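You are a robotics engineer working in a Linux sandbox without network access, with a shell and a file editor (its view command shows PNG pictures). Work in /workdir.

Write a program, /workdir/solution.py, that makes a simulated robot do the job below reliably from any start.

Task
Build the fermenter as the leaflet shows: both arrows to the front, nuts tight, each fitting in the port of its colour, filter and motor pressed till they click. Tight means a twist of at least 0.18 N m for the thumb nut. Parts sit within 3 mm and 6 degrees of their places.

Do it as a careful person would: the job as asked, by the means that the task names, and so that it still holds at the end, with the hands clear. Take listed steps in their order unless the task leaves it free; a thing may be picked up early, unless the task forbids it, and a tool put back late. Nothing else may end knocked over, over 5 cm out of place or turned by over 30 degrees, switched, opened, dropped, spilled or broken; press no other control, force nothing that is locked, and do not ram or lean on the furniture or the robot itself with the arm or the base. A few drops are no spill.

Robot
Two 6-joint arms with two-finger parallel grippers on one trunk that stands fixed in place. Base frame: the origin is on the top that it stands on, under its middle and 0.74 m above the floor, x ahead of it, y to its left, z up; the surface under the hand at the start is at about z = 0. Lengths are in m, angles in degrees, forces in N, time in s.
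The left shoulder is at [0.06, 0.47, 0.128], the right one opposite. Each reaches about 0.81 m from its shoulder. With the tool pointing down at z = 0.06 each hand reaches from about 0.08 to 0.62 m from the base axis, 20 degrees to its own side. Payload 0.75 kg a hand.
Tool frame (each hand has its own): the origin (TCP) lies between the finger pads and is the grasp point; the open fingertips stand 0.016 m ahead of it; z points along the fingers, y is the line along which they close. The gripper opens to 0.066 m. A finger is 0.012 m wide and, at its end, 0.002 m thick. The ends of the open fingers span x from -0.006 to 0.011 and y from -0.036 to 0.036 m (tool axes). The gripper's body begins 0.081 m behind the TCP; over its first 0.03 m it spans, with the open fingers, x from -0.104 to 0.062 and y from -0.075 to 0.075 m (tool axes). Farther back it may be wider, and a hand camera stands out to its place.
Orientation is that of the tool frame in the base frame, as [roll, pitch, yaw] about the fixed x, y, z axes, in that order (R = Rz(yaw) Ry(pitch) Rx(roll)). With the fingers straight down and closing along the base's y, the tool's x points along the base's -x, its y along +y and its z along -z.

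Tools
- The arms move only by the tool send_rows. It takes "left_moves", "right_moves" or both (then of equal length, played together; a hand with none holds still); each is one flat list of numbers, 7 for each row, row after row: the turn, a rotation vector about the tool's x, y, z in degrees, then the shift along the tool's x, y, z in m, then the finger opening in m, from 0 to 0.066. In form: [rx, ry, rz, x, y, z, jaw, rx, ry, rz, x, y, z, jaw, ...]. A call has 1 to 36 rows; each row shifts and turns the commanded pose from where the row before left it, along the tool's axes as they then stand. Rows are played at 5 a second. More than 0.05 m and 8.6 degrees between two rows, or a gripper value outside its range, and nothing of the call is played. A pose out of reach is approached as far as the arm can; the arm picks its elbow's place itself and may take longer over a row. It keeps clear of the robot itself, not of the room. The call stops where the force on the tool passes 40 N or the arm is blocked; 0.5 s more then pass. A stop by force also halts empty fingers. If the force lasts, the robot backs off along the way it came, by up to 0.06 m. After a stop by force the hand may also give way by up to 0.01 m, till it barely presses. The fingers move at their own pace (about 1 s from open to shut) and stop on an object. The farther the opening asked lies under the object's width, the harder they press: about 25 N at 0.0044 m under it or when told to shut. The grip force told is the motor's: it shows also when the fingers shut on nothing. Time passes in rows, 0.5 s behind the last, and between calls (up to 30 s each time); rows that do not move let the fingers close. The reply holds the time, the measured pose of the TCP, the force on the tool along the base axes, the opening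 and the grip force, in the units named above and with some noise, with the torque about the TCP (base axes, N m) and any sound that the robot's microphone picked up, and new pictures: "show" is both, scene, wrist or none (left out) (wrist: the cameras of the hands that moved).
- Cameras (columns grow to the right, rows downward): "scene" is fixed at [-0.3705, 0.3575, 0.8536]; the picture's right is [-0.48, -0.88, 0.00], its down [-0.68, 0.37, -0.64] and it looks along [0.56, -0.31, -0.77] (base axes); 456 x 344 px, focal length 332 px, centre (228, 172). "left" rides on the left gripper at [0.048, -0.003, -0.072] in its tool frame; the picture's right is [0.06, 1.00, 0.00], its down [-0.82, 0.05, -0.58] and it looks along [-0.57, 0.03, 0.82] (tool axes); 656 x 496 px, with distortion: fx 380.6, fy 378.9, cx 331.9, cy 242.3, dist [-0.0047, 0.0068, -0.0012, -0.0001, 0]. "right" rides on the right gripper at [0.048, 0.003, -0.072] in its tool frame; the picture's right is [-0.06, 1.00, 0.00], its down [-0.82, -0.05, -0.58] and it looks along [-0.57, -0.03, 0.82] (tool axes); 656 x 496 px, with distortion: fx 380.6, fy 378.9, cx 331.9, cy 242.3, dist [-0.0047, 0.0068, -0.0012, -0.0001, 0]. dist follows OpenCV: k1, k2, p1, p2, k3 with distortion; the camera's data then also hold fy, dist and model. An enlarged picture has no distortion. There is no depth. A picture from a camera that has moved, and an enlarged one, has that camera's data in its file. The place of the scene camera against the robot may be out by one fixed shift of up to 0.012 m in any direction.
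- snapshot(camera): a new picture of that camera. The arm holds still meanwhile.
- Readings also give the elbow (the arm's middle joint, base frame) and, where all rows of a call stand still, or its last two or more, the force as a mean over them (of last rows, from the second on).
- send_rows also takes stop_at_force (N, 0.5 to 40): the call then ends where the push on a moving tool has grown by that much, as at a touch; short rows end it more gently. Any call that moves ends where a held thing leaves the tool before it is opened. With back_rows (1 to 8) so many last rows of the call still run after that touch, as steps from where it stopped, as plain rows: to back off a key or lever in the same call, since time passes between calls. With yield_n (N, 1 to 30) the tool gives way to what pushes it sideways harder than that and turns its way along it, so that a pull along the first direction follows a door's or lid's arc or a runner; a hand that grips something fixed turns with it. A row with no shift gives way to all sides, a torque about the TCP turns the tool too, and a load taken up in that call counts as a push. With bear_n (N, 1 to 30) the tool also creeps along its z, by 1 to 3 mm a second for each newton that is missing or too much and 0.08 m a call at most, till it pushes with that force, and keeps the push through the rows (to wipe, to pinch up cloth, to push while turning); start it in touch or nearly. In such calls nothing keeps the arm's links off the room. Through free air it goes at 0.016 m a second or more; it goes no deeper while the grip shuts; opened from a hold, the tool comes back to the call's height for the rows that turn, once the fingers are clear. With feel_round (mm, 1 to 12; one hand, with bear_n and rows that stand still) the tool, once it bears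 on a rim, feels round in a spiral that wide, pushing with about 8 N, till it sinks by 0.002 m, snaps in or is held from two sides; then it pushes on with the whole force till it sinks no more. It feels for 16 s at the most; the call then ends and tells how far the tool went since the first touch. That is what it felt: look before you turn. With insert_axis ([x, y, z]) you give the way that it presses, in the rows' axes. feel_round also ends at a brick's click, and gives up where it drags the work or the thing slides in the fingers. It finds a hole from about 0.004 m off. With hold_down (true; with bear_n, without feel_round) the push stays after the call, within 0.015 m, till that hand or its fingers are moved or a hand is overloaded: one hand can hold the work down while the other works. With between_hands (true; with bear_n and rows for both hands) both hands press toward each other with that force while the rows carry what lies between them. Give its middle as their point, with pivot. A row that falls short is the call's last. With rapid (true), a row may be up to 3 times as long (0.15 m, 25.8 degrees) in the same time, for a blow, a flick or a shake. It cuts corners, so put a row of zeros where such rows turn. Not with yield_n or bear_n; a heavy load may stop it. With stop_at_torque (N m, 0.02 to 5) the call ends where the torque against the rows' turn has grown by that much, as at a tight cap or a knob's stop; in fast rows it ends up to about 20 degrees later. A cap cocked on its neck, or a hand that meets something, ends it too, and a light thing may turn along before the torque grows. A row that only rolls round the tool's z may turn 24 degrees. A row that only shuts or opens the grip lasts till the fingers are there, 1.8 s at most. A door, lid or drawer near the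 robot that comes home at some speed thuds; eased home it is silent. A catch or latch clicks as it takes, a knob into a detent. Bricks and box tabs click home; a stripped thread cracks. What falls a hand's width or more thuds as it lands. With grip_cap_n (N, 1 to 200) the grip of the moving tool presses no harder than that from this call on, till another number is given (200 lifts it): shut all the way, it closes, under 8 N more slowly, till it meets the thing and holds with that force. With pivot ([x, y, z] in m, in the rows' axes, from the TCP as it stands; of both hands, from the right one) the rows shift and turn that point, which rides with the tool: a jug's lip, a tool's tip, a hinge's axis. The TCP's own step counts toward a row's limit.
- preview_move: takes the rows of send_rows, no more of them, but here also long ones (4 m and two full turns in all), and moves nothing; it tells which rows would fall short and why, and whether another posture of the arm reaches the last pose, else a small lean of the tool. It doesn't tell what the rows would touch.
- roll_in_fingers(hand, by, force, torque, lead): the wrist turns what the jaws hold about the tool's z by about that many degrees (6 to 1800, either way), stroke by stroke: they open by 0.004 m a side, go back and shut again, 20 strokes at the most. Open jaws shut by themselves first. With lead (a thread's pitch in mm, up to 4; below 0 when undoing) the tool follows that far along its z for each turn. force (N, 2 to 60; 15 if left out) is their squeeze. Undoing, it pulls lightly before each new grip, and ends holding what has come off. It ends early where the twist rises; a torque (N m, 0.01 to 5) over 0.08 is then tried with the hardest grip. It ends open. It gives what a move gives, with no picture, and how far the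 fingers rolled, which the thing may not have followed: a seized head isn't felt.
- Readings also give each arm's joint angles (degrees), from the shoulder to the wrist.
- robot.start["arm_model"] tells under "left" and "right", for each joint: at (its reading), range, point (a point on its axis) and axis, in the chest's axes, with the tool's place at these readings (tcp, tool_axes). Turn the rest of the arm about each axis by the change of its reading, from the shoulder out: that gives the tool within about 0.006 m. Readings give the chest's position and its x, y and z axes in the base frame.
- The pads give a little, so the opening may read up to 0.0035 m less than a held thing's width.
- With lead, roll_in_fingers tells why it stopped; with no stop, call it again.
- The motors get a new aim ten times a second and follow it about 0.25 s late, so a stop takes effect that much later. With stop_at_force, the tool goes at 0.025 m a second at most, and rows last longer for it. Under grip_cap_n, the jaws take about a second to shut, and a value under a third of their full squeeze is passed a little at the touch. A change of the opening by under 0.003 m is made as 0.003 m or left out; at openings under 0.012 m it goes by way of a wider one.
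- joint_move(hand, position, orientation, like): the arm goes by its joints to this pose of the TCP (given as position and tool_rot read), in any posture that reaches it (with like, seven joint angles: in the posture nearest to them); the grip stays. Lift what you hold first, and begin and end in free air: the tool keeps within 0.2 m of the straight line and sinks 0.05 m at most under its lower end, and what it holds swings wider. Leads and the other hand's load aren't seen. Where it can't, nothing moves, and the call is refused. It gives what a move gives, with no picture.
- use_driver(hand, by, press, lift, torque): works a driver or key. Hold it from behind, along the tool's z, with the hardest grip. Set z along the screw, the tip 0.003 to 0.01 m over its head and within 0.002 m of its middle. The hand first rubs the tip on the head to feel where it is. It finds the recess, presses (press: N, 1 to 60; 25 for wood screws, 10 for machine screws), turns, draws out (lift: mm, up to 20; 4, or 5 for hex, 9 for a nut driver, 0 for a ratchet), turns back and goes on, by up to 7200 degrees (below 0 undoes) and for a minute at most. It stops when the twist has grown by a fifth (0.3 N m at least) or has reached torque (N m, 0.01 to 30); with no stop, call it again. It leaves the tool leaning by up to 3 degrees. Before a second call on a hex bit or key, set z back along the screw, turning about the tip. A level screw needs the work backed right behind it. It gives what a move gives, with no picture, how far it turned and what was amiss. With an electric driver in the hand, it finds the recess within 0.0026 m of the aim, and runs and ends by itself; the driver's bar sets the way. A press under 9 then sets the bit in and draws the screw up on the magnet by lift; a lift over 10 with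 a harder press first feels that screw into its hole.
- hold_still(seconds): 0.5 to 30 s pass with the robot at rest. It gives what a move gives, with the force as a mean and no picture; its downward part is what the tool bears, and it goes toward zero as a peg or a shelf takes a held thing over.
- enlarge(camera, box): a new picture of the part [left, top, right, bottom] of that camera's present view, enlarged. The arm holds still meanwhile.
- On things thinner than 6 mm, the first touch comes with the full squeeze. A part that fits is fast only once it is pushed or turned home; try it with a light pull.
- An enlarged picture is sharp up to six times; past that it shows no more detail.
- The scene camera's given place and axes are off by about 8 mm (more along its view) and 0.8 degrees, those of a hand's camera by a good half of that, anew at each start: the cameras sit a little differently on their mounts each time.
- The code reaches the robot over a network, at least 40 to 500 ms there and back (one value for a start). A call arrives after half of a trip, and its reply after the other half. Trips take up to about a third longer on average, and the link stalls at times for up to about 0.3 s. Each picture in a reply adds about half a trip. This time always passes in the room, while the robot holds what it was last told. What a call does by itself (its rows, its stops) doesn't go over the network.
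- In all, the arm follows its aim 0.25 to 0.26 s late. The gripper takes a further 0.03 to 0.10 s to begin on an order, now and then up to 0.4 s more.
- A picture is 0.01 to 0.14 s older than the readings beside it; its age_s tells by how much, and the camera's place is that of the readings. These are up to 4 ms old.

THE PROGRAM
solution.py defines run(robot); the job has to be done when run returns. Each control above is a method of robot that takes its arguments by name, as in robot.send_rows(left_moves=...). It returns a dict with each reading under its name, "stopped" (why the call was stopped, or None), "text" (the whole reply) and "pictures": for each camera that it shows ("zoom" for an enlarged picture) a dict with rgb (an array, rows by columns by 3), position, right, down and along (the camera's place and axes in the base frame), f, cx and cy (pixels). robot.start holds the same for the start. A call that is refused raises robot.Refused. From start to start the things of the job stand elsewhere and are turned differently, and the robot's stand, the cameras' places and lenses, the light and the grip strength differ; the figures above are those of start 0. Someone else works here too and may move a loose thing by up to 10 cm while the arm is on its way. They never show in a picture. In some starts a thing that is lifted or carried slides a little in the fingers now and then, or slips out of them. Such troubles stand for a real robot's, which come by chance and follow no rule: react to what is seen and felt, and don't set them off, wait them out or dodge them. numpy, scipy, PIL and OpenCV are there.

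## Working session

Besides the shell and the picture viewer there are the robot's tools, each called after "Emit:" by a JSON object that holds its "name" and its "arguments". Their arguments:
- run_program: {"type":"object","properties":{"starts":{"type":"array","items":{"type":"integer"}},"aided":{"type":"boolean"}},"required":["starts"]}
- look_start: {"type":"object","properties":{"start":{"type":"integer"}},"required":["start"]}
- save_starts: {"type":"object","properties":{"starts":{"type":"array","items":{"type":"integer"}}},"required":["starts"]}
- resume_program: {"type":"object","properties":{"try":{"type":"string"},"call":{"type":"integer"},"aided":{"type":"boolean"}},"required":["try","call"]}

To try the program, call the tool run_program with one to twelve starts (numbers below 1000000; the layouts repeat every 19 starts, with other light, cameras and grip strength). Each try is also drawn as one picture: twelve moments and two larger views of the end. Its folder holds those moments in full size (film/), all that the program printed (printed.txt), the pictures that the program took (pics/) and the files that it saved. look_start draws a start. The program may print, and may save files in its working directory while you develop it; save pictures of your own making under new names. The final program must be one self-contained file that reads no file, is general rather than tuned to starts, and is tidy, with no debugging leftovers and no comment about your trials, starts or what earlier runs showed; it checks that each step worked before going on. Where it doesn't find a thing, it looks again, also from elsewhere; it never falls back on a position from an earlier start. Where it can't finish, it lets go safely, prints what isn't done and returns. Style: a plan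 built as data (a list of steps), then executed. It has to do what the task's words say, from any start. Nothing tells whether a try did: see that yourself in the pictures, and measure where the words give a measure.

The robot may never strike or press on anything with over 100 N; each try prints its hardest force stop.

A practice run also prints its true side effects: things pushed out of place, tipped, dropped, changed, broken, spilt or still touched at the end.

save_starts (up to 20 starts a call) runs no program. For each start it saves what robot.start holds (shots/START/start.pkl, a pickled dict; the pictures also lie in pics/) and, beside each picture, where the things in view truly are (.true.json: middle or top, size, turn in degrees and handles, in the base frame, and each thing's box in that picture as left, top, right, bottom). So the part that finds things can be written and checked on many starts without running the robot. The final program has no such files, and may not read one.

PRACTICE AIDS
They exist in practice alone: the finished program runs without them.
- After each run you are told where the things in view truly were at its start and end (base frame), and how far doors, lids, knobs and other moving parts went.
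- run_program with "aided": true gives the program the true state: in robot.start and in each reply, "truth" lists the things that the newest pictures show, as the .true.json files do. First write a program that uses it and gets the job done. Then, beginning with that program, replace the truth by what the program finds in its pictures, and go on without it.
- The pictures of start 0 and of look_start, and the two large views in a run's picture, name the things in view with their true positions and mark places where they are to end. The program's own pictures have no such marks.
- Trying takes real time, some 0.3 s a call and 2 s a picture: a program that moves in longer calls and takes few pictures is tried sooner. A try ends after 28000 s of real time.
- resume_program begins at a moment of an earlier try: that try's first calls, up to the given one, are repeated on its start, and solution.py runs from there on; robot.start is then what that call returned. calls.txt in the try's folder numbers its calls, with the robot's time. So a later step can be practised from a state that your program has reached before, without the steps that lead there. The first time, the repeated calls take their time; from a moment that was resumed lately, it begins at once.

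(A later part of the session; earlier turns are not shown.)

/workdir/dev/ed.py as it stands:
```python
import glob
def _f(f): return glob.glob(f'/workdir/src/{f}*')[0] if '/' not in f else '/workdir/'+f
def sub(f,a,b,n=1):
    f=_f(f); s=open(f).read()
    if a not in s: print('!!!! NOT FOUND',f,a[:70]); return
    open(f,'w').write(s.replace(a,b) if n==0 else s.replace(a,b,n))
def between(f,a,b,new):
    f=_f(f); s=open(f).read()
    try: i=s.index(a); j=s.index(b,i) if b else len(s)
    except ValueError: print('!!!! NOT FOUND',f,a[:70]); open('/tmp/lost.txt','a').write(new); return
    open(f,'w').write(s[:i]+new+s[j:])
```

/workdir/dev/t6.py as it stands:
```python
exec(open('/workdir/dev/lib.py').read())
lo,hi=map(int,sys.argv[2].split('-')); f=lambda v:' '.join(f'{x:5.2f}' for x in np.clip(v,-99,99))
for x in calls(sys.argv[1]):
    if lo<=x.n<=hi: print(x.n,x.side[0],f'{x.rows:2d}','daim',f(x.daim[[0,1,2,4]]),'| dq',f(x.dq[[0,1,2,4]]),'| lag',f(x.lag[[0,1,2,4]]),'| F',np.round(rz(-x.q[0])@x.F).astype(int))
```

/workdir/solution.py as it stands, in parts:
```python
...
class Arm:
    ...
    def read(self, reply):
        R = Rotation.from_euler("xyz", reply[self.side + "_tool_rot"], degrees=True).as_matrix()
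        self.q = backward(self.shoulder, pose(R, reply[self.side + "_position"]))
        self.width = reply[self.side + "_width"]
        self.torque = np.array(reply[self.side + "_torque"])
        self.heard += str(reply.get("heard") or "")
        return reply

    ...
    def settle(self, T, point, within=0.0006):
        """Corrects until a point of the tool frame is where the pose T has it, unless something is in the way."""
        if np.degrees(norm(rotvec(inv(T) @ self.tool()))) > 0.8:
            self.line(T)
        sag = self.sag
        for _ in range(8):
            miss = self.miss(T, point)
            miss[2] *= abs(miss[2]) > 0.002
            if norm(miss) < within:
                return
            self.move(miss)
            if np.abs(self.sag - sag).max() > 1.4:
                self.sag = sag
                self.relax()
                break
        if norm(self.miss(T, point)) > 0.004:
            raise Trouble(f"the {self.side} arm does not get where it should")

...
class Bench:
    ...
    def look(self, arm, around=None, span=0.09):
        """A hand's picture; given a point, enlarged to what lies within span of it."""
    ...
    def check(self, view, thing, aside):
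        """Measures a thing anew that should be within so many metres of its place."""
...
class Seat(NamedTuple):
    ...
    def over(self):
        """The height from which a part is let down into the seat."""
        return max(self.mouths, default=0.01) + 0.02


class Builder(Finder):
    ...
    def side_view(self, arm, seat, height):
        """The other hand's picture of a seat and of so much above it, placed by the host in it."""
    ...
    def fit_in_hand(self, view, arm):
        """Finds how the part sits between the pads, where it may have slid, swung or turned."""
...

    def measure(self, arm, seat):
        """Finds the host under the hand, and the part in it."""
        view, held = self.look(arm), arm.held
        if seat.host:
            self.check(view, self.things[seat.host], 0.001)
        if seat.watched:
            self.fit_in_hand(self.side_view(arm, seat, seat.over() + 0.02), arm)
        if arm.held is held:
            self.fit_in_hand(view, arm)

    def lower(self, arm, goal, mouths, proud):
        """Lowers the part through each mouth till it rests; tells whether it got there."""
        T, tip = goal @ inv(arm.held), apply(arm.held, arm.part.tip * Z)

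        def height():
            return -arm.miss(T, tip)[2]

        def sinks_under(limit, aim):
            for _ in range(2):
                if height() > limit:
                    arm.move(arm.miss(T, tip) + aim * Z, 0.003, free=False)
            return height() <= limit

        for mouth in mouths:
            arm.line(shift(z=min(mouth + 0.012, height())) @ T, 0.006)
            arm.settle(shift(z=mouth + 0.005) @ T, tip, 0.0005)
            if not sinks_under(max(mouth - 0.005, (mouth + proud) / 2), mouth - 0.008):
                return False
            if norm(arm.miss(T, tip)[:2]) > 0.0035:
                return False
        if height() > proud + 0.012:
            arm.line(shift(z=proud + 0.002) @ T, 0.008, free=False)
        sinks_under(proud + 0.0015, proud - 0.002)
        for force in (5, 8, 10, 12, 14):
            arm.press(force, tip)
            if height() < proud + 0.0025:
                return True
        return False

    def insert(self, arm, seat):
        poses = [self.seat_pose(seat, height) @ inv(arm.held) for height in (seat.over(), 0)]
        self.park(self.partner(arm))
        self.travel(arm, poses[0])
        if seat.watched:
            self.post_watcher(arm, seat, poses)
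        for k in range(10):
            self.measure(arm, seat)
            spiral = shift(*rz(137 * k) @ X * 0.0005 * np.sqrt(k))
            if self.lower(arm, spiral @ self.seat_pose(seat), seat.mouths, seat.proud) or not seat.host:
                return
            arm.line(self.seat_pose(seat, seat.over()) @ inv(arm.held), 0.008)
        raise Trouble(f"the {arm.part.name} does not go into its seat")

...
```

```bash
cd /workdir && python dev/brief.py 027,034 "place plate" 520 | sed 's/l.sta 0\/0([^)]*) //g; s/place plate: //; s/l.pla [0-9/]*([^)]*) //g' | cut -c1-260 | grep -v ==; awk '$1>=68 && $1<=104' runs/034_start37/log.txt | cut -c1-130
```

```text
57 13s/l/-10 l.HAND 200/250(-4,-3,0)...........pIN l.pla 292/330(-4,-2,0)
67 14s/l/-10 l.HAND 187/239(3,0,1).................pIN l.pla 316/331(3,-1,0)
58 14s/l/-10 l.HAND 182/227(0,1,0)............pIN l.pla 311/331(0,1,0)
58 12s/l/0 l.HAND 172/208(3,1,0).............pIN l.pla 355/370(3,1,0)
65 13s/l/-10 l.HAND 189/229(-4,-2,0)........ <<90 the left arm does not get where it should>> l.HAND 194/230(-1,-1,0).pIN 12s/l/-10 l.HAND 188/233(-4,-2,0)......pIN l.pla 314/326(-4,-2,0)
62 12s/l/-10 l.HAND 192/229(-3,-5,1).................pIN l.pla 320/345(-3,-5,0)
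56 12s/l/-10 l.HAND 171/220(0,1,1)................pIN l.pla 289/300(0,1,0)
72 13s/l/-10 l.HAND 185/227(-4,-1,0).............pIN l.pla 300/312(-4,-1,0)
63 13s/l/-10 l.HAND 183/225(-4,3,0)...............pIN l.pla 296/322(-4,2,0)
58 12s/l/0 l.HAND 200/223(12,-1,0)[0,0,7,-1,1,0]..........pppIN l.pla 351/370(12,0,0)
70 13s/l/-10 l.HAND 191/224(4,3,0)..................pIN l.pla 307/323(5,2,0)
57 12s/l/0 l.HAND 227/253(2,-1,0)........pIN l.pla 347/381(2,-1,0)
56 12s/l/-10 r.sta 189/315(0,1,0) r.HAND 52/56(0,1,1).. !73[-1.6 0.9 -0.6]..JAM@76 r.sta 191/315(0,1,0) r.HAND 34/38(0,1,1).....................pIN r.sta 61/113(0,1,0) r.pla 355/402(0,0,0)
66 13s/l/-10 r.sta 194/315(-4,0,0) r.HAND 98/107(-4,-1,0)..........pIN r.sta 74/115(-5,-1,0) r.pla 346/400(-3,-1,0)
63 13s/l/-10 r.sta 206/315(4,2,0) r.HAND 52/55(4,2,1)...........pIN r.sta 60/119(5,2,0) r.pla 352/398(4,2,0)
61 14s/l/-10 r.sta 186/263(5,0,0) r.HAND 112/121(4,0,1)..............pIN r.sta 51/74(6,0,0) r.pla 349/401(4,0,0)
56 13s/l/-10 r.sta 232/315(-5,2,0) r.HAND 74/77(-5,3,0)..........pIN r.sta 78/121(-5,2,0) r.pla 370/402(-5,2,0)
61 14s/l/-10 r.sta 225/294(-2,3,1) r.HAND 65/67(-4,2,0)[-1,0,-5,-1,0,0]...........pIN r.sta 78/96(-2,3,0) r.pla 366/400(-4,2,1)
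60 13s/l/-10 r.sta 228/294(3,1,0) r.HAND 53/57(3,1,0)........pIN r.sta 75/97(3,1,0) r.pla 358/403(1,1,1)
63 14s/l/-10 r.sta 241/314(2,0,-1) r.HAND 38/44(2,1,1)........pIN r.sta 89/118(2,0,-1) r.pla 360/387(3,1,0)
62 13s/l/0 r.sta 177/271(-3,3,0) r.HAND 60/65(-3,3,0)[0,0,-2,0,0,0]...............pIN r.sta 50/66(-2,3,0) r.pla 352/380(-2,2,0)
55 14s/l/-10 r.sta 227/292(-3,1,0) r.HAND 48/57(-1,-2,0)[-1,0,-5,-2,0,0]..........JAM@83 r.sta 228/292(-3,1,0) r.HAND 73/78(-2,0,0)[0,2,-2,2,0,0].........pIN r.sta 66/96(-3,1,-1) r.pla 372/403(-3,0,1)
63 12s/l/0 r.sta 193/261(4,-2,0) r.HAND 83/91(2,-2,1)............pIN r.sta 55/78(5,-1,-1) r.pla 362/402(3,-2,1)
60 13s/l/-10 r.sta 229/316(2,2,0) r.HAND 30/31(1,0,1)..............pIN r.sta 78/121(1,2,1) r.pla 370/398(3,0,-1)
70   fit l stand 0/0 p[168.4 -49.4   0.1] ax[-0. -0.] yaw-89.8 d [-0.  0.  0.] ERR[0.4 0.6 0.1] true[0.168, -0.05, 0.079] y-90 t0
70   fit l stand 0/0 p[168.4 -49.4   0.1] ax[-0. -0.] yaw-98.8 d [-0.  0.  0.] ERR[0.4 0.6 0.1] true[0.168, -0.05, 0.079] y-90 t0
71   fit r stand 189/315 p[168.1 -49.3   0.4] ax[ 0. -0.] yaw-90.0 d [-0.3  0.1  0.3] ERR[0.1 0.7 0.4] true[0.168, -0.05, 0.079] y
71   hand r plate 52/56 [-0.2 -0.1 -0.4  0.3 -0.1  0.1] ax [0.1 0.1] ERR[0.2 1.  1. ] true[0.166, -0.049, 0.218] y-90 t0 before ER
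72     fol tip[ 1.  -1.3 57. ] ax[0. 0.] yaw0.0 F[0.6, -0.4, 2.1] w0.0256
73     fol tip[ 0.9  1.6 49.6] ax[0.3 0. ] yaw-0.0 F[4.4, -18.3, 3.5] w0.0256
73   !! blocked [-1.6  0.9 -0.6]
74     rel tip[ 0.   2.4 49.4] ax[0.4 0.1] yaw-0.0 F[-3.0, 10.2, -10.0] w0.0256
75     fol tip[ 0.   2.4 44.3] ax[-0.4 -0.1] yaw0.0 F[5.1, -17.6, 8.9] w0.0256
76     fol tip[ 0.4  2.5 44.4] ax[-1.3 -0.2] yaw0.1 F[4.3, -16.3, 8.7] w0.0256
76  lowered False
78   fit l stand 0/0 p[168.4 -49.4   0.1] ax[-0.  0.] yaw-89.8 d [0. 0. 0.] ERR[0.4 0.6 0.1] true[0.168, -0.05, 0.079] y-90 t0
78   fit l stand 0/0 p[168.4 -49.4   0.1] ax[-0.  0.] yaw-98.8 d [0. 0. 0.] ERR[0.4 0.6 0.1] true[0.168, -0.05, 0.079] y-90 t0
79   fit r stand 191/315 p[168.2 -49.3   0.3] ax[ 0. -0.] yaw-89.9 d [-0.2  0.1  0.2] ERR[0.2 0.7 0.3] true[0.168, -0.05, 0.079] y
79   hand r plate 34/38 [ 0.1  0.  -0.  -0.2 -0.  -0.1] ax [ 0.1 -0.2] ERR[-0.4  0.7  0.9] true[0.171, -0.05, 0.218] y-90 t0 befor
80     fol tip[ 1.2  0.5 53.8] ax[0.1 0.1] yaw-0.1 F[5.3, -21.5, 2.2] w0.0256
81     fol tip[ 0.5 -0.5 48.5] ax[0.2 0.1] yaw-0.1 F[6.1, -22.9, 3.5] w0.0256
82     fol tip[-0.  -0.8 49. ] ax[0.1 0.1] yaw-0.1 F[5.2, -21.7, 1.2] w0.0256
83     fol tip[ 0.5  0.7 48.1] ax[-0.1 -0. ] yaw-0.2 F[-0.3, -1.1, -2.9] w0.0256
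84     fol tip[-1.2  0.6 49.4] ax[-0.  -0.2] yaw-0.2 F[6.2, -22.5, 3.3] w0.0256
85     fol tip[-0.3 -0.1 51.4] ax[-0.3 -0.2] yaw-0.2 F[-1.6, 5.7, -4.2] w0.0256
86     fol tip[ 0.5 -0.7 48.8] ax[-0.4 -0.2] yaw-0.1 F[1.4, -3.6, 2.0] w0.0256
87     fol tip[-1.3 -0.6 49.1] ax[-0.  -0.1] yaw-0.2 F[-0.5, 1.6, -9.1] w0.0256
88     fol tip[-0.4  0.5 50.5] ax[-0.3 -0.1] yaw-0.2 F[-4.4, 15.9, -8.5] w0.0256
89     fol tip[ 1.4 -0.3 34. ] ax[-0.1 -0. ] yaw-0.2 F[4.8, -18.6, 1.5] w0.0256
90     fol tip[ 0.8 -0.4 32.6] ax[ 0.1 -0. ] yaw0.1 F[0.5, -5.2, -4.3] w0.0256
91     fol tip[ 1.4 -0.2 27. ] ax[ 0.1 -0. ] yaw0.2 F[3.8, -16.9, 1.9] w0.0256
92     fol tip[-0.2  0.2 22.5] ax[0.5 0.1] yaw0.2 F[4.9, -22.7, 1.4] w0.0256
93     fol tip[ 0.4  0.9 28.6] ax[0.2 0.1] yaw0.1 F[-4.0, 14.9, -8.4] w0.0256
94     fol tip[-0.2 -0.8 24. ] ax[0.4 0.1] yaw0.1 F[6.6, -21.5, 2.1] w0.0256
95     fol tip[-0.5 -0.5 24.3] ax[0.4 0.2] yaw0.0 F[-2.3, 9.4, -7.6] w0.0256
96     fol tip[ 0.1 -0.6 25.8] ax[0.2 0.2] yaw0.1 F[-3.0, 10.4, -7.2] w0.0256
97     fol tip[ 0.5  0.6 27.1] ax[-0.   0.2] yaw0.1 F[-4.1, 13.9, -9.2] w0.0256
98     fol tip[-0.3  0.  27.8] ax[0.2 0.2] yaw0.1 F[3.7, -14.4, -0.6] w0.0256
99     fol tip[-0.7 -0.7 10.3] ax[0.6 0.3] yaw0.1 F[5.5, -21.2, 1.1] w0.0256
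100     fol tip[-0.9 -0.5  0.6] ax[0.5 0.2] yaw0.1 F[0.9, -6.7, 7.1] w0.0256
101     pre tip[-0.9 -0.5  0.6] ax[0.4 0.1] yaw0.1 F[0.2, -0.9, 4.2] w0.0256
101  lowered True
```

```bash
cd /workdir && python dev/t6.py 034_start37 66-82; grep -c blocked runs/03[34]*/log.txt | tr '\n' ' '; grep blocked runs/03[34]*/log.txt | cut -c1-100
```

```text
66 l  1 daim  0.00  0.00  0.00  0.00 | dq -0.07  0.17 -0.10 -0.10 | lag  0.16  0.45 -0.66 -0.16 | F [-8  0  0]
67 l  7 daim  0.00 -6.40 -3.77  9.62 | dq  0.09 -5.02 -3.71  9.71 | lag  0.07 -0.92 -0.72 -0.25 | F [  3   0 -11]
68 l 20 daim 26.94 42.99 -91.38 46.94 | dq 26.90 42.07 -90.60 46.40 | lag  0.12 -0.00 -1.50  0.29 | F [-18   0 -11]
69 r 28 daim 99.00 33.62 -12.89 -16.03 | dq 99.00 32.76 -13.85 -15.61 | lag  0.38  0.00 -0.02 -0.13 | F [1 0 6]
72 l  3 daim  0.16  0.11  2.00 -1.54 | dq -0.02  0.39  0.66 -0.97 | lag  0.29 -0.28 -0.16 -0.29 | F [1 0 2]
73 l  4 daim  0.13 -2.15  2.71 -2.02 | dq  0.29  0.08  1.28 -1.04 | lag  0.13 -2.51  1.26 -1.26 | F [19  0  4]
74 l  2 daim  0.04  1.49 -1.73  1.04 | dq  0.14 -0.06  0.13  0.06 | lag  0.02 -0.96 -0.60 -0.28 | F [-11   0 -10]
75 l  6 daim -0.23 -1.59  4.36 -3.14 | dq -0.01 -1.23  3.15 -2.74 | lag -0.20 -1.32  0.61 -0.69 | F [18  1  9]
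76 l  4 daim -0.04 -0.91  1.63 -1.54 | dq  0.04 -0.90  1.60 -1.60 | lag -0.28 -1.33  0.64 -0.62 | F [17  0  9]
77 l  4 daim  0.02  3.42 -9.36  7.29 | dq -0.05  2.58 -8.26  7.07 | lag -0.21 -0.50 -0.46 -0.40 | F [-19   0 -11]
80 l  3 daim -0.31 -2.50  3.58 -2.57 | dq -0.24 -0.63  3.03 -2.48 | lag -0.28 -2.36  0.08 -0.48 | F [22  0  2]
81 l  3 daim  0.00 -0.66  2.06 -1.39 | dq -0.11 -0.46  1.79 -1.24 | lag -0.18 -2.56  0.35 -0.63 | F [24  1  4]
82 l  2 daim  0.32 -0.12  0.20 -0.08 | dq -0.01 -0.27  0.36 -0.19 | lag  0.15 -2.41  0.18 -0.52 | F [22  0  1]
runs/033_start31/log.txt:0 runs/033_start43/log.txt:0 runs/034_start37/log.txt:1 runs/034_start38/log.txt:1 runs/034_start45/log.txt:0 runs/034_start58/log.txt:0 runs/034_start59/log.txt:0 runs/034_start60/log.txt:0 runs/034_start61/log.txt:0 runs/034_start63/log.txt:1 runs/034_start65/log.txt:0 runs/034_start66/log.txt:0 runs/034_start67/log.txt:1 runs/034_start68/log.txt:0 runs/034_start37/log.txt:73   !! blocked [-1.6  0.9 -0.6]
runs/034_start38/log.txt:464   !! blocked [-0.5 -0.5 -1.4]
runs/034_start63/log.txt:550   !! blocked [-0.8  0.4  0.9]
runs/034_start67/log.txt:350   !! blocked [0.1 0.3 0.2]
```

```bash
cd /workdir && python - <<'E'
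exec(open('/workdir/dev/ed.py').read())
sub('50','''        sag = self.sag
        for _ in range(8):''','''        sags = []
        for _ in range(8):''')
sub('50','''            if np.abs(self.sag - sag).max() > 1.4:
                self.sag = sag
''','''            sags.append(self.sag)
            if np.abs(self.sag - sags[0]).max() > 1.4:
                self.sag = sags[0]
''')
between('70','    def measure(','    def lower(','''    def measure(self, arm, seat, from_side):
        """Finds the host under the hand, and the part in it."""
        view, held = self.look(arm), arm.held
        if seat.host:
            self.check(view, self.things[seat.host], 0.001)
        if seat.watched:
            side = self.side_view(arm, seat, seat.over() + 0.02)
            if from_side:
                self.fit_in_hand(side, arm)
        if arm.held is held:
            self.fit_in_hand(view, arm)

''')
sub('70','self.measure(arm, seat)\n','self.measure(arm, seat, from_side=k % 2 or not seat.keyed)\n')
E
cat src/*.py dev/dbg.py > solution.py && python -c "import solution"
```

```text
(no output)
```

Emit:
{"name": "run_program", "arguments": {"starts": [37,58,60,61,62,69,70,71,72,73,74,87], "aided": true}}

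```text
start 37: the program ran to its end; ended at 1112 s after 580 calls; force stops 0; side effects: none; picture: runs/035_start37/film.png
truly, at the start (base frame, m): stirrer shaft middle [0.237, 0.17, 0.073], turned -19.0 degrees; head plate middle [0.007, 0.201, 0.017], turned -75.0 degrees; acidity probe middle [0.336, -0.366, 0.082], turned -55.0 degrees; oxygen probe middle [0.305, -0.321, 0.082], turned -55.0 degrees; temperature probe middle [0.259, -0.353, 0.084], turned -55.0 degrees; air pipe middle [0.227, -0.308, 0.079], turned -55.0 degrees; condenser middle [0.273, -0.276, 0.131], turned -55.0 degrees; thumb nut middle [0.153, 0.299, 0.009], turned 162.0 degrees; thumb nut middle [0.242, 0.286, 0.009], turned -148.0 degrees; air filter middle [0.291, -0.398, 0.122], turned 125.0 degrees; stirrer motor middle [0.006, -0.214, 0.018], turned -126.0 degrees; reagent jar cap middle [0.548, 0.56, 0.098], turned -75.0 degrees; probe holder middle [0.282, -0.337, 0.057], turned -55.0 degrees; leaflet middle [0.435, 0.264, 0.133], turned -89.0 degrees; reagent jar middle [0.548, 0.56, 0.052], turned -75.0 degrees; glass slide carton middle [0.548, -0.63, 0.014], turned -83.0 degrees
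truly, at the end (base frame, m): stirrer shaft middle [0.167, -0.05, 0.109], turned -40.0 degrees; head plate middle [0.167, -0.049, 0.155], turned -90.0 degrees; acidity probe middle [0.139, -0.029, 0.124], turned 50.0 degrees; oxygen probe middle [0.14, -0.069, 0.124], turned 21.0 degrees; temperature probe middle [0.177, -0.082, 0.126], turned 30.0 degrees; air pipe middle [0.178, -0.018, 0.121], turned -40.0 degrees; condenser middle [0.202, -0.05, 0.173], turned -21.0 degrees; thumb nut middle [0.168, -0.128, 0.155], turned -7.0 degrees; thumb nut middle [0.168, 0.028, 0.154], turned 100.0 degrees; air filter middle [0.178, -0.018, 0.194], turned -150.0 degrees; stirrer motor middle [0.167, -0.049, 0.204], turned 90.0 degrees; probe holder middle [0.282, -0.337, 0.057], turned -55.0 degrees; leaflet middle [0.435, 0.264, 0.133], turned -89.0 degrees
The fermenter is built.

start 58: the program ran to its end; ended at 1277 s after 603 calls; force stops 0; side effects: none; picture: runs/035_start58/film.png
truly, at the start (base frame, m): stirrer shaft middle [0.278, 0.176, 0.073], turned -12.0 degrees; head plate middle [0.06, 0.198, 0.017], turned 100.0 degrees; acidity probe middle [0.247, -0.389, 0.082], turned -84.0 degrees; oxygen probe middle [0.241, -0.335, 0.082], turned -84.0 degrees; temperature probe middle [0.186, -0.341, 0.084], turned -84.0 degrees; air pipe middle [0.18, -0.286, 0.079], turned -84.0 degrees; condenser middle [0.235, -0.28, 0.131], turned -84.0 degrees; thumb nut middle [0.15, 0.347, 0.009], turned -88.0 degrees; thumb nut middle [0.18, 0.295, 0.009], turned 129.0 degrees; air filter middle [0.192, -0.395, 0.122], turned 96.0 degrees; stirrer motor middle [0.035, -0.254, 0.018], turned 71.0 degrees; probe holder middle [0.213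, -0.338, 0.057], turned -84.0 degrees; reagent jar cap middle [0.548, 0.56, 0.098], turned -75.0 degrees; reagent jar middle [0.548, 0.56, 0.052], turned -75.0 degrees; leaflet middle [0.491, 0.164, 0.133], turned -85.0 degrees
truly, at the end (base frame, m): stirrer shaft middle [0.168, -0.05, 0.109], turned -33.0 degrees; head plate middle [0.167, -0.049, 0.155], turned -90.0 degrees; acidity probe middle [0.139, -0.029, 0.124], turned 21.0 degrees; oxygen probe middle [0.139, -0.069, 0.124], turned -89.0 degrees; temperature probe middle [0.178, -0.08, 0.126], turned -9.0 degrees; air pipe middle [0.177, -0.016, 0.121], turned -60.0 degrees; condenser middle [0.202, -0.049, 0.173], turned -89.0 degrees; thumb nut middle [0.168, -0.128, 0.155], turned 117.0 degrees; thumb nut middle [0.168, 0.028, 0.154], turned 48.0 degrees; air filter middle [0.177, -0.016, 0.194], turned -178.0 degrees; stirrer motor middle [0.167, -0.049, 0.204], turned -43.0 degrees; probe holder middle [0.213, -0.338, 0.057], turned -84.0 degrees; reagent jar middle [0.548, 0.56, 0.052], turned -75.0 degrees
place motor: the motor is not where it was
The fermenter is built.

start 60: the program ran to its end; ended at 1090 s after 546 calls; force stops 0; side effects: none; picture: runs/035_start60/film.png
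truly, at the start (base frame, m): stirrer shaft middle [0.319, 0.0, 0.073], turned 88.0 degrees; head plate middle [0.035, 0.268, 0.017], turned 136.0 degrees; acidity probe middle [0.257, -0.327, 0.082], turned -89.0 degrees; oxygen probe middle [0.256, -0.272, 0.082], turned -89.0 degrees; temperature probe middle [0.2, -0.273, 0.084], turned -89.0 degrees; air pipe middle [0.199, -0.218, 0.079], turned -89.0 degrees; condenser middle [0.255, -0.217, 0.131], turned -89.0 degrees; thumb nut middle [0.279, 0.19, 0.009], turned 96.0 degrees; thumb nut middle [0.234, 0.25, 0.009], turned 66.0 degrees; air filter middle [0.201, -0.328, 0.122], turned 91.0 degrees; stirrer motor middle [0.095, -0.195, 0.018], turned 20.0 degrees; probe holder middle [0.228, -0.273, 0.057], turned -89.0 degrees; reagent jar cap middle [0.548, 0.56, 0.098], turned -75.0 degrees; reagent jar middle [0.548, 0.56, 0.052], turned -75.0 degrees; leaflet middle [0.502, 0.177, 0.133], turned -88.0 degrees
truly, at the end (base frame, m): stirrer shaft middle [0.167, -0.05, 0.109], turned 108.0 degrees; head plate middle [0.169, -0.051, 0.155], turned -90.0 degrees; acidity probe middle [0.141, -0.031, 0.124], turned 0.0 degrees; oxygen probe middle [0.14, -0.071, 0.124], turned -90.0 degrees; temperature probe middle [0.18, -0.083, 0.126], turned -40.0 degrees; air pipe middle [0.179, -0.018, 0.121], turned -60.0 degrees; condenser middle [0.203, -0.051, 0.173], turned -50.0 degrees; thumb nut middle [0.168, -0.128, 0.155], turned -125.0 degrees; thumb nut middle [0.168, 0.028, 0.154], turned -24.0 degrees; air filter middle [0.179, -0.018, 0.194], turned 149.0 degrees; stirrer motor middle [0.169, -0.051, 0.204], turned -126.0 degrees; probe holder middle [0.228, -0.273, 0.057], turned -89.0 degrees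; reagent jar cap middle [0.548, 0.56, 0.098], turned -75.0 degrees; reagent jar middle [0.548, 0.56, 0.052], turned -75.0 degrees; leaflet middle [0.502, 0.177, 0.133], turned -88.0 degrees
The fermenter is built.

start 61: the program ran to its end; ended at 1187 s after 597 calls; force stops 0; side effects: none; picture: runs/035_start61/film.png
truly, at the start (base frame, m): stirrer shaft middle [0.235, 0.379, 0.073], turned -152.0 degrees; head plate middle [0.075, 0.161, 0.017], turned 173.0 degrees; acidity probe middle [0.21, -0.364, 0.082], turned -126.0 degrees; oxygen probe middle [0.243, -0.32, 0.082], turned -126.0 degrees; temperature probe middle [0.197, -0.287, 0.084], turned -126.0 degrees; air pipe middle [0.23, -0.243, 0.079], turned -126.0 degrees; condenser middle [0.275, -0.275, 0.131], turned -126.0 degrees; thumb nut middle [0.091, 0.279, 0.009], turned 98.0 degrees; thumb nut middle [0.218, 0.209, 0.009], turned 161.0 degrees; air filter middle [0.165, -0.332, 0.122], turned 54.0 degrees; stirrer motor middle [0.009, -0.178, 0.018], turned 41.0 degrees; probe holder middle [0.22, -0.304, 0.057], turned -126.0 degrees; reagent jar cap middle [0.548, 0.56, 0.098], turned -75.0 degrees; reagent jar middle [0.548, 0.56, 0.052], turned -75.0 degrees; leaflet middle [0.458, 0.154, 0.133], turned -104.0 degrees; fermenter stand middle [0.168, -0.05, 0.079], turned -90.0 degrees
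truly, at the end (base frame, m): stirrer shaft middle [0.168, -0.05, 0.109], turned 158.0 degrees; head plate middle [0.168, -0.051, 0.155], turned -89.0 degrees; acidity probe middle [0.139, -0.032, 0.124], turned -30.0 degrees; oxygen probe middle [0.14, -0.071, 0.124], turned -100.0 degrees; temperature probe middle [0.179, -0.083, 0.126], turned -59.0 degrees; air pipe middle [0.177, -0.018, 0.121], turned -79.0 degrees; condenser middle [0.201, -0.051, 0.173], turned -130.0 degrees; thumb nut middle [0.168, -0.128, 0.155], turned -109.0 degrees; thumb nut middle [0.168, 0.028, 0.154], turned 85.0 degrees; air filter middle [0.177, -0.018, 0.194], turned 110.0 degrees; stirrer motor middle [0.168, -0.051, 0.204], turned -30.0 degrees; probe holder middle [0.22, -0.304, 0.057], turned -126.0 degrees; reagent jar cap middle [0.548, 0.56, 0.098], turned -75.0 degrees; reagent jar middle [0.548, 0.56, 0.052], turned -75.0 degrees; leaflet middle [0.458, 0.154, 0.133], turned -104.0 degrees
The fermenter is built.

start 62: the program ran to its end; ended at 1121 s after 599 calls; force stops 0; side effects: none; picture: runs/035_start62/film.png
truly, at the start (base frame, m): stirrer shaft middle [0.19, 0.284, 0.073], turned -65.0 degrees; head plate middle [0.018, 0.277, 0.017], turned -114.0 degrees; acidity probe middle [0.332, -0.281, 0.082], turned -72.0 degrees; oxygen probe middle [0.314, -0.229, 0.082], turned -72.0 degrees; temperature probe middle [0.261, -0.247, 0.084], turned -72.0 degrees; air pipe middle [0.244, -0.195, 0.079], turned -72.0 degrees; condenser middle [0.297, -0.177, 0.131], turned -72.0 degrees; thumb nut middle [0.24, 0.378, 0.009], turned 77.0 degrees; air filter middle [0.279, -0.299, 0.122], turned 108.0 degrees; stirrer motor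 middle [0.096, -0.184, 0.018], turned 106.0 degrees; probe holder middle [0.288, -0.238, 0.057], turned -72.0 degrees; fermenter stand middle [0.168, 0.05, 0.079], turned -90.0 degrees; leaflet middle [0.452, 0.331, 0.133], turned -76.0 degrees
truly, at the end (base frame, m): stirrer shaft middle [0.167, 0.05, 0.109], turned -85.0 degrees; head plate middle [0.167, 0.051, 0.155], turned -90.0 degrees; acidity probe middle [0.14, 0.071, 0.124], turned -80.0 degrees; oxygen probe middle [0.14, 0.03, 0.124], turned -51.0 degrees; temperature probe middle [0.177, 0.018, 0.126], turned -21.0 degrees; air pipe middle [0.178, 0.082, 0.121], turned -71.0 degrees; condenser middle [0.201, 0.05, 0.173], turned -21.0 degrees; thumb nut middle [0.168, -0.028, 0.155], turned 101.0 degrees; thumb nut middle [0.168, 0.128, 0.154], turned -29.0 degrees; air filter middle [0.178, 0.082, 0.194], turned 176.0 degrees; stirrer motor middle [0.167, 0.051, 0.204], turned -50.0 degrees; leaflet middle [0.452, 0.331, 0.133], turned -76.0 degrees; probe holder middle [0.288, -0.238, 0.057], turned -72.0 degrees; glass slide carton middle [0.548, -0.53, 0.014], turned -83.0 degrees
The fermenter is built.

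start 69: the program ran to its end; ended at 1237 s after 621 calls; force stops 0; side effects: none; picture: runs/035_start69/film.png
truly, at the start (base frame, m): stirrer shaft middle [0.196, 0.166, 0.073], turned -47.0 degrees; head plate middle [0.037, 0.25, 0.017], turned -99.0 degrees; acidity probe middle [0.353, -0.384, 0.082], turned -83.0 degrees; oxygen probe middle [0.346, -0.33, 0.082], turned -83.0 degrees; temperature probe middle [0.29, -0.337, 0.084], turned -83.0 degrees; air pipe middle [0.284, -0.282, 0.079], turned -83.0 degrees; condenser middle [0.339, -0.275, 0.131], turned -83.0 degrees; thumb nut middle [0.151, 0.304, 0.009], turned -18.0 degrees; thumb nut middle [0.201, 0.284, 0.009], turned -112.0 degrees; air filter middle [0.297, -0.391, 0.122], turned 97.0 degrees; stirrer motor middle [0.055, -0.258, 0.018], turned -122.0 degrees; probe holder middle [0.318, -0.333, 0.057], turned -83.0 degrees; reagent jar cap middle [0.548, 0.56, 0.098], turned -75.0 degrees; reagent jar middle [0.548, 0.56, 0.052], turned -75.0 degrees; fermenter stand middle [0.168, -0.05, 0.079], turned -90.0 degrees
truly, at the end (base frame, m): stirrer shaft middle [0.168, -0.049, 0.109], turned -56.0 degrees; head plate middle [0.168, -0.05, 0.155], turned -91.0 degrees; acidity probe middle [0.14, -0.03, 0.124], turned 29.0 degrees; oxygen probe middle [0.141, -0.07, 0.124], turned -90.0 degrees; temperature probe middle [0.178, -0.083, 0.126], turned 10.0 degrees; air pipe middle [0.179, -0.018, 0.121], turned -60.0 degrees; condenser middle [0.202, -0.051, 0.173], turned -41.0 degrees; thumb nut middle [0.168, 0.028, 0.154], turned -92.0 degrees; thumb nut middle [0.168, -0.128, 0.155], turned 50.0 degrees; air filter middle [0.179, -0.018, 0.194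], turned -172.0 degrees; stirrer motor middle [0.168, -0.05, 0.204], turned 75.0 degrees; probe holder middle [0.318, -0.333, 0.057], turned -83.0 degrees
The fermenter is built.

start 70: the program ran to its end; ended at 1543 s after 673 calls; force stops 0; side effects: none; picture: runs/035_start70/film.png
truly, at the start (base frame, m): stirrer shaft middle [0.259, 0.384, 0.073], turned 176.0 degrees; head plate middle [0.054, 0.272, 0.017], turned 170.0 degrees; acidity probe middle [0.305, -0.306, 0.082], turned -67.0 degrees; oxygen probe middle [0.283, -0.256, 0.082], turned -67.0 degrees; temperature probe middle [0.231, -0.278, 0.084], turned -67.0 degrees; air pipe middle [0.209, -0.228, 0.079], turned -67.0 degrees; condenser middle [0.261, -0.205, 0.131], turned -67.0 degrees; thumb nut middle [0.188, 0.174, 0.009], turned -106.0 degrees; thumb nut middle [0.337, 0.166, 0.009], turned -173.0 degrees; air filter middle [0.253, -0.329, 0.122], turned 113.0 degrees; stirrer motor middle [0.01, -0.248, 0.018], turned 104.0 degrees; probe holder middle [0.257, -0.267, 0.057], turned -67.0 degrees; fermenter stand middle [0.168, -0.05, 0.079], turned -90.0 degrees; leaflet middle [0.51, 0.163, 0.133], turned -92.0 degrees
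truly, at the end (base frame, m): stirrer shaft middle [0.168, -0.051, 0.109], turned 115.0 degrees; head plate middle [0.168, -0.051, 0.155], turned -91.0 degrees; acidity probe middle [0.14, -0.03, 0.124], turned 29.0 degrees; oxygen probe middle [0.139, -0.072, 0.124], turned -91.0 degrees; temperature probe middle [0.177, -0.084, 0.126], turned 16.0 degrees; air pipe middle [0.178, -0.02, 0.121], turned -61.0 degrees; condenser middle [0.202, -0.052, 0.173], turned -41.0 degrees; thumb nut middle [0.168, -0.129, 0.155], turned 61.0 degrees; thumb nut middle [0.169, 0.027, 0.154], turned 101.0 degrees; air filter middle [0.178, -0.019, 0.194], turned -171.0 degrees; stirrer motor middle [0.168, -0.051, 0.204], turned 97.0 degrees; probe holder middle [0.257, -0.267, 0.057], turned -67.0 degrees; reagent jar cap middle [0.548, 0.56, 0.098], turned -75.0 degrees; reagent jar middle [0.548, 0.56, 0.052], turned -75.0 degrees
The fermenter is built.

start 71: the program ran to its end; ended at 1154 s after 619 calls; force stops 0; side effects: none; picture: runs/035_start71/film.png
truly, at the start (base frame, m): stirrer shaft middle [0.218, 0.132, 0.073], turned 1.0 degrees; head plate middle [0.049, 0.161, 0.017], turned 16.0 degrees; acidity probe middle [0.351, -0.355, 0.082], turned -63.0 degrees; oxygen probe middle [0.326, -0.306, 0.082], turned -63.0 degrees; temperature probe middle [0.276, -0.332, 0.084], turned -63.0 degrees; air pipe middle [0.251, -0.283, 0.079], turned -63.0 degrees; condenser middle [0.301, -0.257, 0.131], turned -63.0 degrees; thumb nut middle [0.038, 0.314, 0.009], turned -43.0 degrees; thumb nut middle [0.27, 0.23, 0.009], turned 177.0 degrees; air filter middle [0.301, -0.381, 0.122], turned 117.0 degrees; stirrer motor middle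 [0.065, -0.276, 0.018], turned 156.0 degrees; probe holder middle [0.301, -0.319, 0.057], turned -63.0 degrees; reagent jar cap middle [0.548, 0.56, 0.098], turned -75.0 degrees; reagent jar middle [0.548, 0.56, 0.052], turned -75.0 degrees; leaflet middle [0.432, 0.197, 0.133], turned -90.0 degrees; fermenter stand middle [0.168, -0.05, 0.079], turned -90.0 degrees
truly, at the end (base frame, m): stirrer shaft middle [0.168, -0.05, 0.109], turned -20.0 degrees; head plate middle [0.168, -0.051, 0.155], turned -89.0 degrees; acidity probe middle [0.14, -0.031, 0.124], turned 41.0 degrees; oxygen probe middle [0.141, -0.072, 0.124], turned -89.0 degrees; temperature probe middle [0.179, -0.084, 0.126], turned 20.0 degrees; air pipe middle [0.179, -0.019, 0.121], turned -49.0 degrees; condenser middle [0.202, -0.051, 0.173], turned -29.0 degrees; thumb nut middle [0.168, -0.128, 0.155], turned -159.0 degrees; thumb nut middle [0.168, 0.028, 0.154], turned 80.0 degrees; air filter middle [0.179, -0.019, 0.194], turned -148.0 degrees; stirrer motor middle [0.168, -0.051, 0.204], turned -18.0 degrees; probe holder middle [0.301, -0.319, 0.057], turned -63.0 degrees; reagent jar cap middle [0.548, 0.56, 0.098], turned -75.0 degrees; leaflet middle [0.432, 0.197, 0.133], turned -90.0 degrees; reagent jar middle [0.548, 0.56, 0.052], turned -75.0 degrees
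The fermenter is built.

start 72: the program ran to its end; ended at 1307 s after 589 calls; force stops 0; side effects: none; picture: runs/035_start72/film.png
truly, at the start (base frame, m): stirrer shaft middle [0.283, 0.203, 0.073], turned -88.0 degrees; head plate middle [0.111, 0.234, 0.017], turned 1.0 degrees; acidity probe middle [0.262, -0.325, 0.082], turned -74.0 degrees; oxygen probe middle [0.246, -0.272, 0.082], turned -74.0 degrees; temperature probe middle [0.192, -0.287, 0.084], turned -74.0 degrees; air pipe middle [0.177, -0.235, 0.079], turned -74.0 degrees; condenser middle [0.231, -0.219, 0.131], turned -74.0 degrees; thumb nut middle [0.186, 0.358, 0.009], turned 72.0 degrees; thumb nut middle [0.326, 0.373, 0.009], turned 102.0 degrees; air filter middle [0.208, -0.34, 0.122], turned 106.0 degrees; stirrer motor middle [0.018, -0.292, 0.018], turned 89.0 degrees; probe holder middle [0.219, -0.28, 0.057], turned -74.0 degrees; reagent jar cap middle [0.548, 0.61, 0.098], turned -75.0 degrees; leaflet middle [0.487, 0.298, 0.133], turned -85.0 degrees; reagent jar middle [0.548, 0.61, 0.052], turned -75.0 degrees; fermenter stand middle [0.168, 0.0, 0.079], turned -90.0 degrees
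truly, at the end (base frame, m): stirrer shaft middle [0.167, 0.0, 0.109], turned -116.0 degrees; head plate middle [0.167, 0.0, 0.155], turned -90.0 degrees; acidity probe middle [0.139, 0.02, 0.124], turned 20.0 degrees; oxygen probe middle [0.139, -0.021, 0.124], turned -90.0 degrees; temperature probe middle [0.177, -0.033, 0.126], turned -8.0 degrees; air pipe middle [0.178, 0.032, 0.121], turned -51.0 degrees; condenser middle [0.201, -0.001, 0.173], turned -50.0 degrees; thumb nut middle [0.168, -0.078, 0.155], turned -75.0 degrees; thumb nut middle [0.168, 0.078, 0.154], turned 19.0 degrees; air filter middle [0.178, 0.032, 0.194], turned 180.0 degrees; stirrer motor middle [0.167, 0.0, 0.204], turned -108.0 degrees; probe holder middle [0.219, -0.28, 0.057], turned -74.0 degrees; leaflet middle [0.487, 0.298, 0.133], turned -85.0 degrees; reagent jar cap middle [0.548, 0.61, 0.098], turned -75.0 degrees; reagent jar middle [0.548, 0.61, 0.052], turned -75.0 degrees; glass slide carton middle [0.548, -0.58, 0.014], turned -83.0 degrees
The fermenter is built.

start 73: the program ran to its end; ended at 1144 s after 531 calls; force stops 0; side effects: none; picture: runs/035_start73/film.png
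truly, at the start (base frame, m): stirrer shaft middle [0.27, 0.135, 0.073], turned 80.0 degrees; head plate middle [0.055, 0.163, 0.017], turned -18.0 degrees; acidity probe middle [0.313, -0.324, 0.082], turned -105.0 degrees; oxygen probe middle [0.327, -0.271, 0.082], turned -105.0 degrees; temperature probe middle [0.273, -0.257, 0.084], turned -105.0 degrees; air pipe middle [0.287, -0.203, 0.079], turned -105.0 degrees; condenser middle [0.341, -0.218, 0.131], turned -105.0 degrees; thumb nut middle [0.222, 0.244, 0.009], turned 103.0 degrees; thumb nut middle [0.31, 0.289, 0.009], turned -165.0 degrees; air filter middle [0.259, -0.31, 0.122], turned 75.0 degrees; stirrer motor middle [0.12, -0.234, 0.018], turned -83.0 degrees; probe holder middle [0.3, -0.264, 0.057], turned -105.0 degrees; leaflet middle [0.48, 0.122, 0.133], turned -79.0 degrees; fermenter stand middle [0.168, -0.05, 0.079], turned -90.0 degrees
truly, at the end (base frame, m): stirrer shaft middle [0.169, -0.05, 0.109], turned 61.0 degrees; head plate middle [0.169, -0.049, 0.155], turned -90.0 degrees; acidity probe middle [0.14, -0.029, 0.124], turned -10.0 degrees; oxygen probe middle [0.141, -0.07, 0.124], turned -89.0 degrees; temperature probe middle [0.18, -0.082, 0.126], turned -29.0 degrees; air pipe middle [0.18, -0.017, 0.121], turned -59.0 degrees; condenser middle [0.203, -0.048, 0.173], turned -69.0 degrees; thumb nut middle [0.168, -0.128, 0.155], turned -69.0 degrees; thumb nut middle [0.168, 0.028, 0.154], turned 10.0 degrees; air filter middle [0.18, -0.017, 0.194], turned 141.0 degrees; stirrer motor middle [0.169, -0.049, 0.204], turned -63.0 degrees; probe holder middle [0.3, -0.264, 0.057], turned -105.0 degrees; reagent jar cap middle [0.548, 0.56, 0.098], turned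 -75.0 degrees; reagent jar middle [0.548, 0.56, 0.052], turned -75.0 degrees
place motor: the motor is not where it was
The fermenter is built.

start 74: the program ran to its end; ended at 223 s after 91 calls; force stops 0; side effects: none; picture: runs/035_start74/film.png
truly, at the start (base frame, m): stirrer shaft middle [0.229, 0.133, 0.073], turned -84.0 degrees; head plate middle [0.025, 0.225, 0.017], turned -136.0 degrees; acidity probe middle [0.372, -0.279, 0.082], turned -81.0 degrees; oxygen probe middle [0.363, -0.224, 0.082], turned -81.0 degrees; temperature probe middle [0.308, -0.233, 0.084], turned -81.0 degrees; air pipe middle [0.299, -0.179, 0.079], turned -81.0 degrees; condenser middle [0.354, -0.17, 0.131], turned -81.0 degrees; thumb nut middle [0.18, 0.275, 0.009], turned 91.0 degrees; thumb nut middle [0.261, 0.239, 0.009], turned 140.0 degrees; air filter middle [0.316, -0.288, 0.122], turned 99.0 degrees; stirrer motor middle [0.033, -0.251, 0.018], turned 29.0 degrees; probe holder middle [0.335, -0.229, 0.057], turned -81.0 degrees; fermenter stand middle [0.168, -0.05, 0.079], turned -90.0 degrees; leaflet middle [0.473, 0.201, 0.133], turned -85.0 degrees
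truly, at the end (base frame, m): stirrer shaft middle [0.229, 0.133, 0.073], turned -84.0 degrees; head plate middle [0.025, 0.225, 0.017], turned -136.0 degrees; acidity probe middle [0.372, -0.279, 0.082], turned -81.0 degrees; oxygen probe middle [0.363, -0.224, 0.082], turned -81.0 degrees; temperature probe middle [0.308, -0.233, 0.084], turned -81.0 degrees; air pipe middle [0.299, -0.179, 0.079], turned -81.0 degrees; condenser middle [0.354, -0.17, 0.131], turned -81.0 degrees; thumb nut middle [0.18, 0.275, 0.009], turned 91.0 degrees; thumb nut middle [0.261, 0.239, 0.009], turned 140.0 degrees; air filter middle [0.316, -0.288, 0.122], turned 99.0 degrees; stirrer motor middle [0.033, -0.251, 0.018], turned 29.0 degrees; probe holder middle [0.335, -0.229, 0.057], turned -81.0 degrees; reagent jar cap middle [0.548, 0.56, 0.098], turned -75.0 degrees; reagent jar middle [0.548, 0.56, 0.052], turned -75.0 degrees; leaflet middle [0.473, 0.201, 0.133], turned -85.0 degrees
survey : the right fingers are not to be made out
survey : the right fingers are not to be made out
survey : the right fingers are not to be made out
survey : the right fingers are not to be made out
survey : the right fingers are not to be made out
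Not done: place shaft, place plate, place first nut, tighten first nut, place second nut, tighten second nut, place red, place blue, place yellow, place green, place condenser, place filter, click filter, place motor, click motor

start 87: the program ran to its end; ended at 1215 s after 618 calls; force stops 1, the hardest at 48 N; side effects: none; picture: runs/035_start87/film.png
truly, at the start (base frame, m): stirrer shaft middle [0.285, 0.144, 0.073], turned -175.0 degrees; head plate middle [0.039, 0.256, 0.017], turned -74.0 degrees; acidity probe middle [0.29, -0.334, 0.082], turned -119.0 degrees; oxygen probe middle [0.317, -0.286, 0.082], turned -119.0 degrees; temperature probe middle [0.268, -0.259, 0.084], turned -119.0 degrees; air pipe middle [0.295, -0.211, 0.079], turned -119.0 degrees; condenser middle [0.344, -0.238, 0.131], turned -119.0 degrees; thumb nut middle [0.162, 0.218, 0.009], turned 85.0 degrees; thumb nut middle [0.332, 0.275, 0.009], turned 95.0 degrees; air filter middle [0.241, -0.307, 0.122], turned 61.0 degrees; stirrer motor middle [0.05, -0.288, 0.018], turned -84.0 degrees; probe holder middle [0.293, -0.272, 0.057], turned -119.0 degrees; reagent jar cap middle [0.548, 0.56, 0.098], turned -75.0 degrees; reagent jar middle [0.548, 0.56, 0.052], turned -75.0 degrees; leaflet middle [0.504, 0.219, 0.133], turned -85.0 degrees; fermenter stand middle [0.168, -0.05, 0.079], turned -90.0 degrees
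truly, at the end (base frame, m): stirrer shaft middle [0.169, -0.05, 0.109], turned 159.0 degrees; head plate middle [0.168, -0.051, 0.155], turned -90.0 degrees; acidity probe middle [0.141, -0.031, 0.124], turned -19.0 degrees; oxygen probe middle [0.142, -0.072, 0.124], turned -99.0 degrees; temperature probe middle [0.179, -0.083, 0.126], turned -40.0 degrees; air pipe middle [0.179, -0.019, 0.121], turned -69.0 degrees; condenser middle [0.203, -0.051, 0.173], turned -80.0 degrees; thumb nut middle [0.168, 0.028, 0.154], turned 15.0 degrees; thumb nut middle [0.168, -0.128, 0.155], turned -46.0 degrees; air filter middle [0.179, -0.019, 0.194], turned 128.0 degrees; stirrer motor middle [0.168, -0.051, 0.204], turned -9.0 degrees; probe holder middle [0.293, -0.272, 0.057], turned -119.0 degrees; reagent jar cap middle [0.548, 0.56, 0.098], turned -75.0 degrees; reagent jar middle [0.548, 0.56, 0.052], turned -75.0 degrees; leaflet middle [0.504, 0.219, 0.133], turned -85.0 degrees
place shaft: the left arm was stopped in row 9 (left hand): the force on the tool passed its limit at 48 N (the readings are from after the stop); the commanded pose is now the measured one
place shaft: the shaft is not where it was
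place first nut: the first nut is not where it was
The fermenter is built.
```

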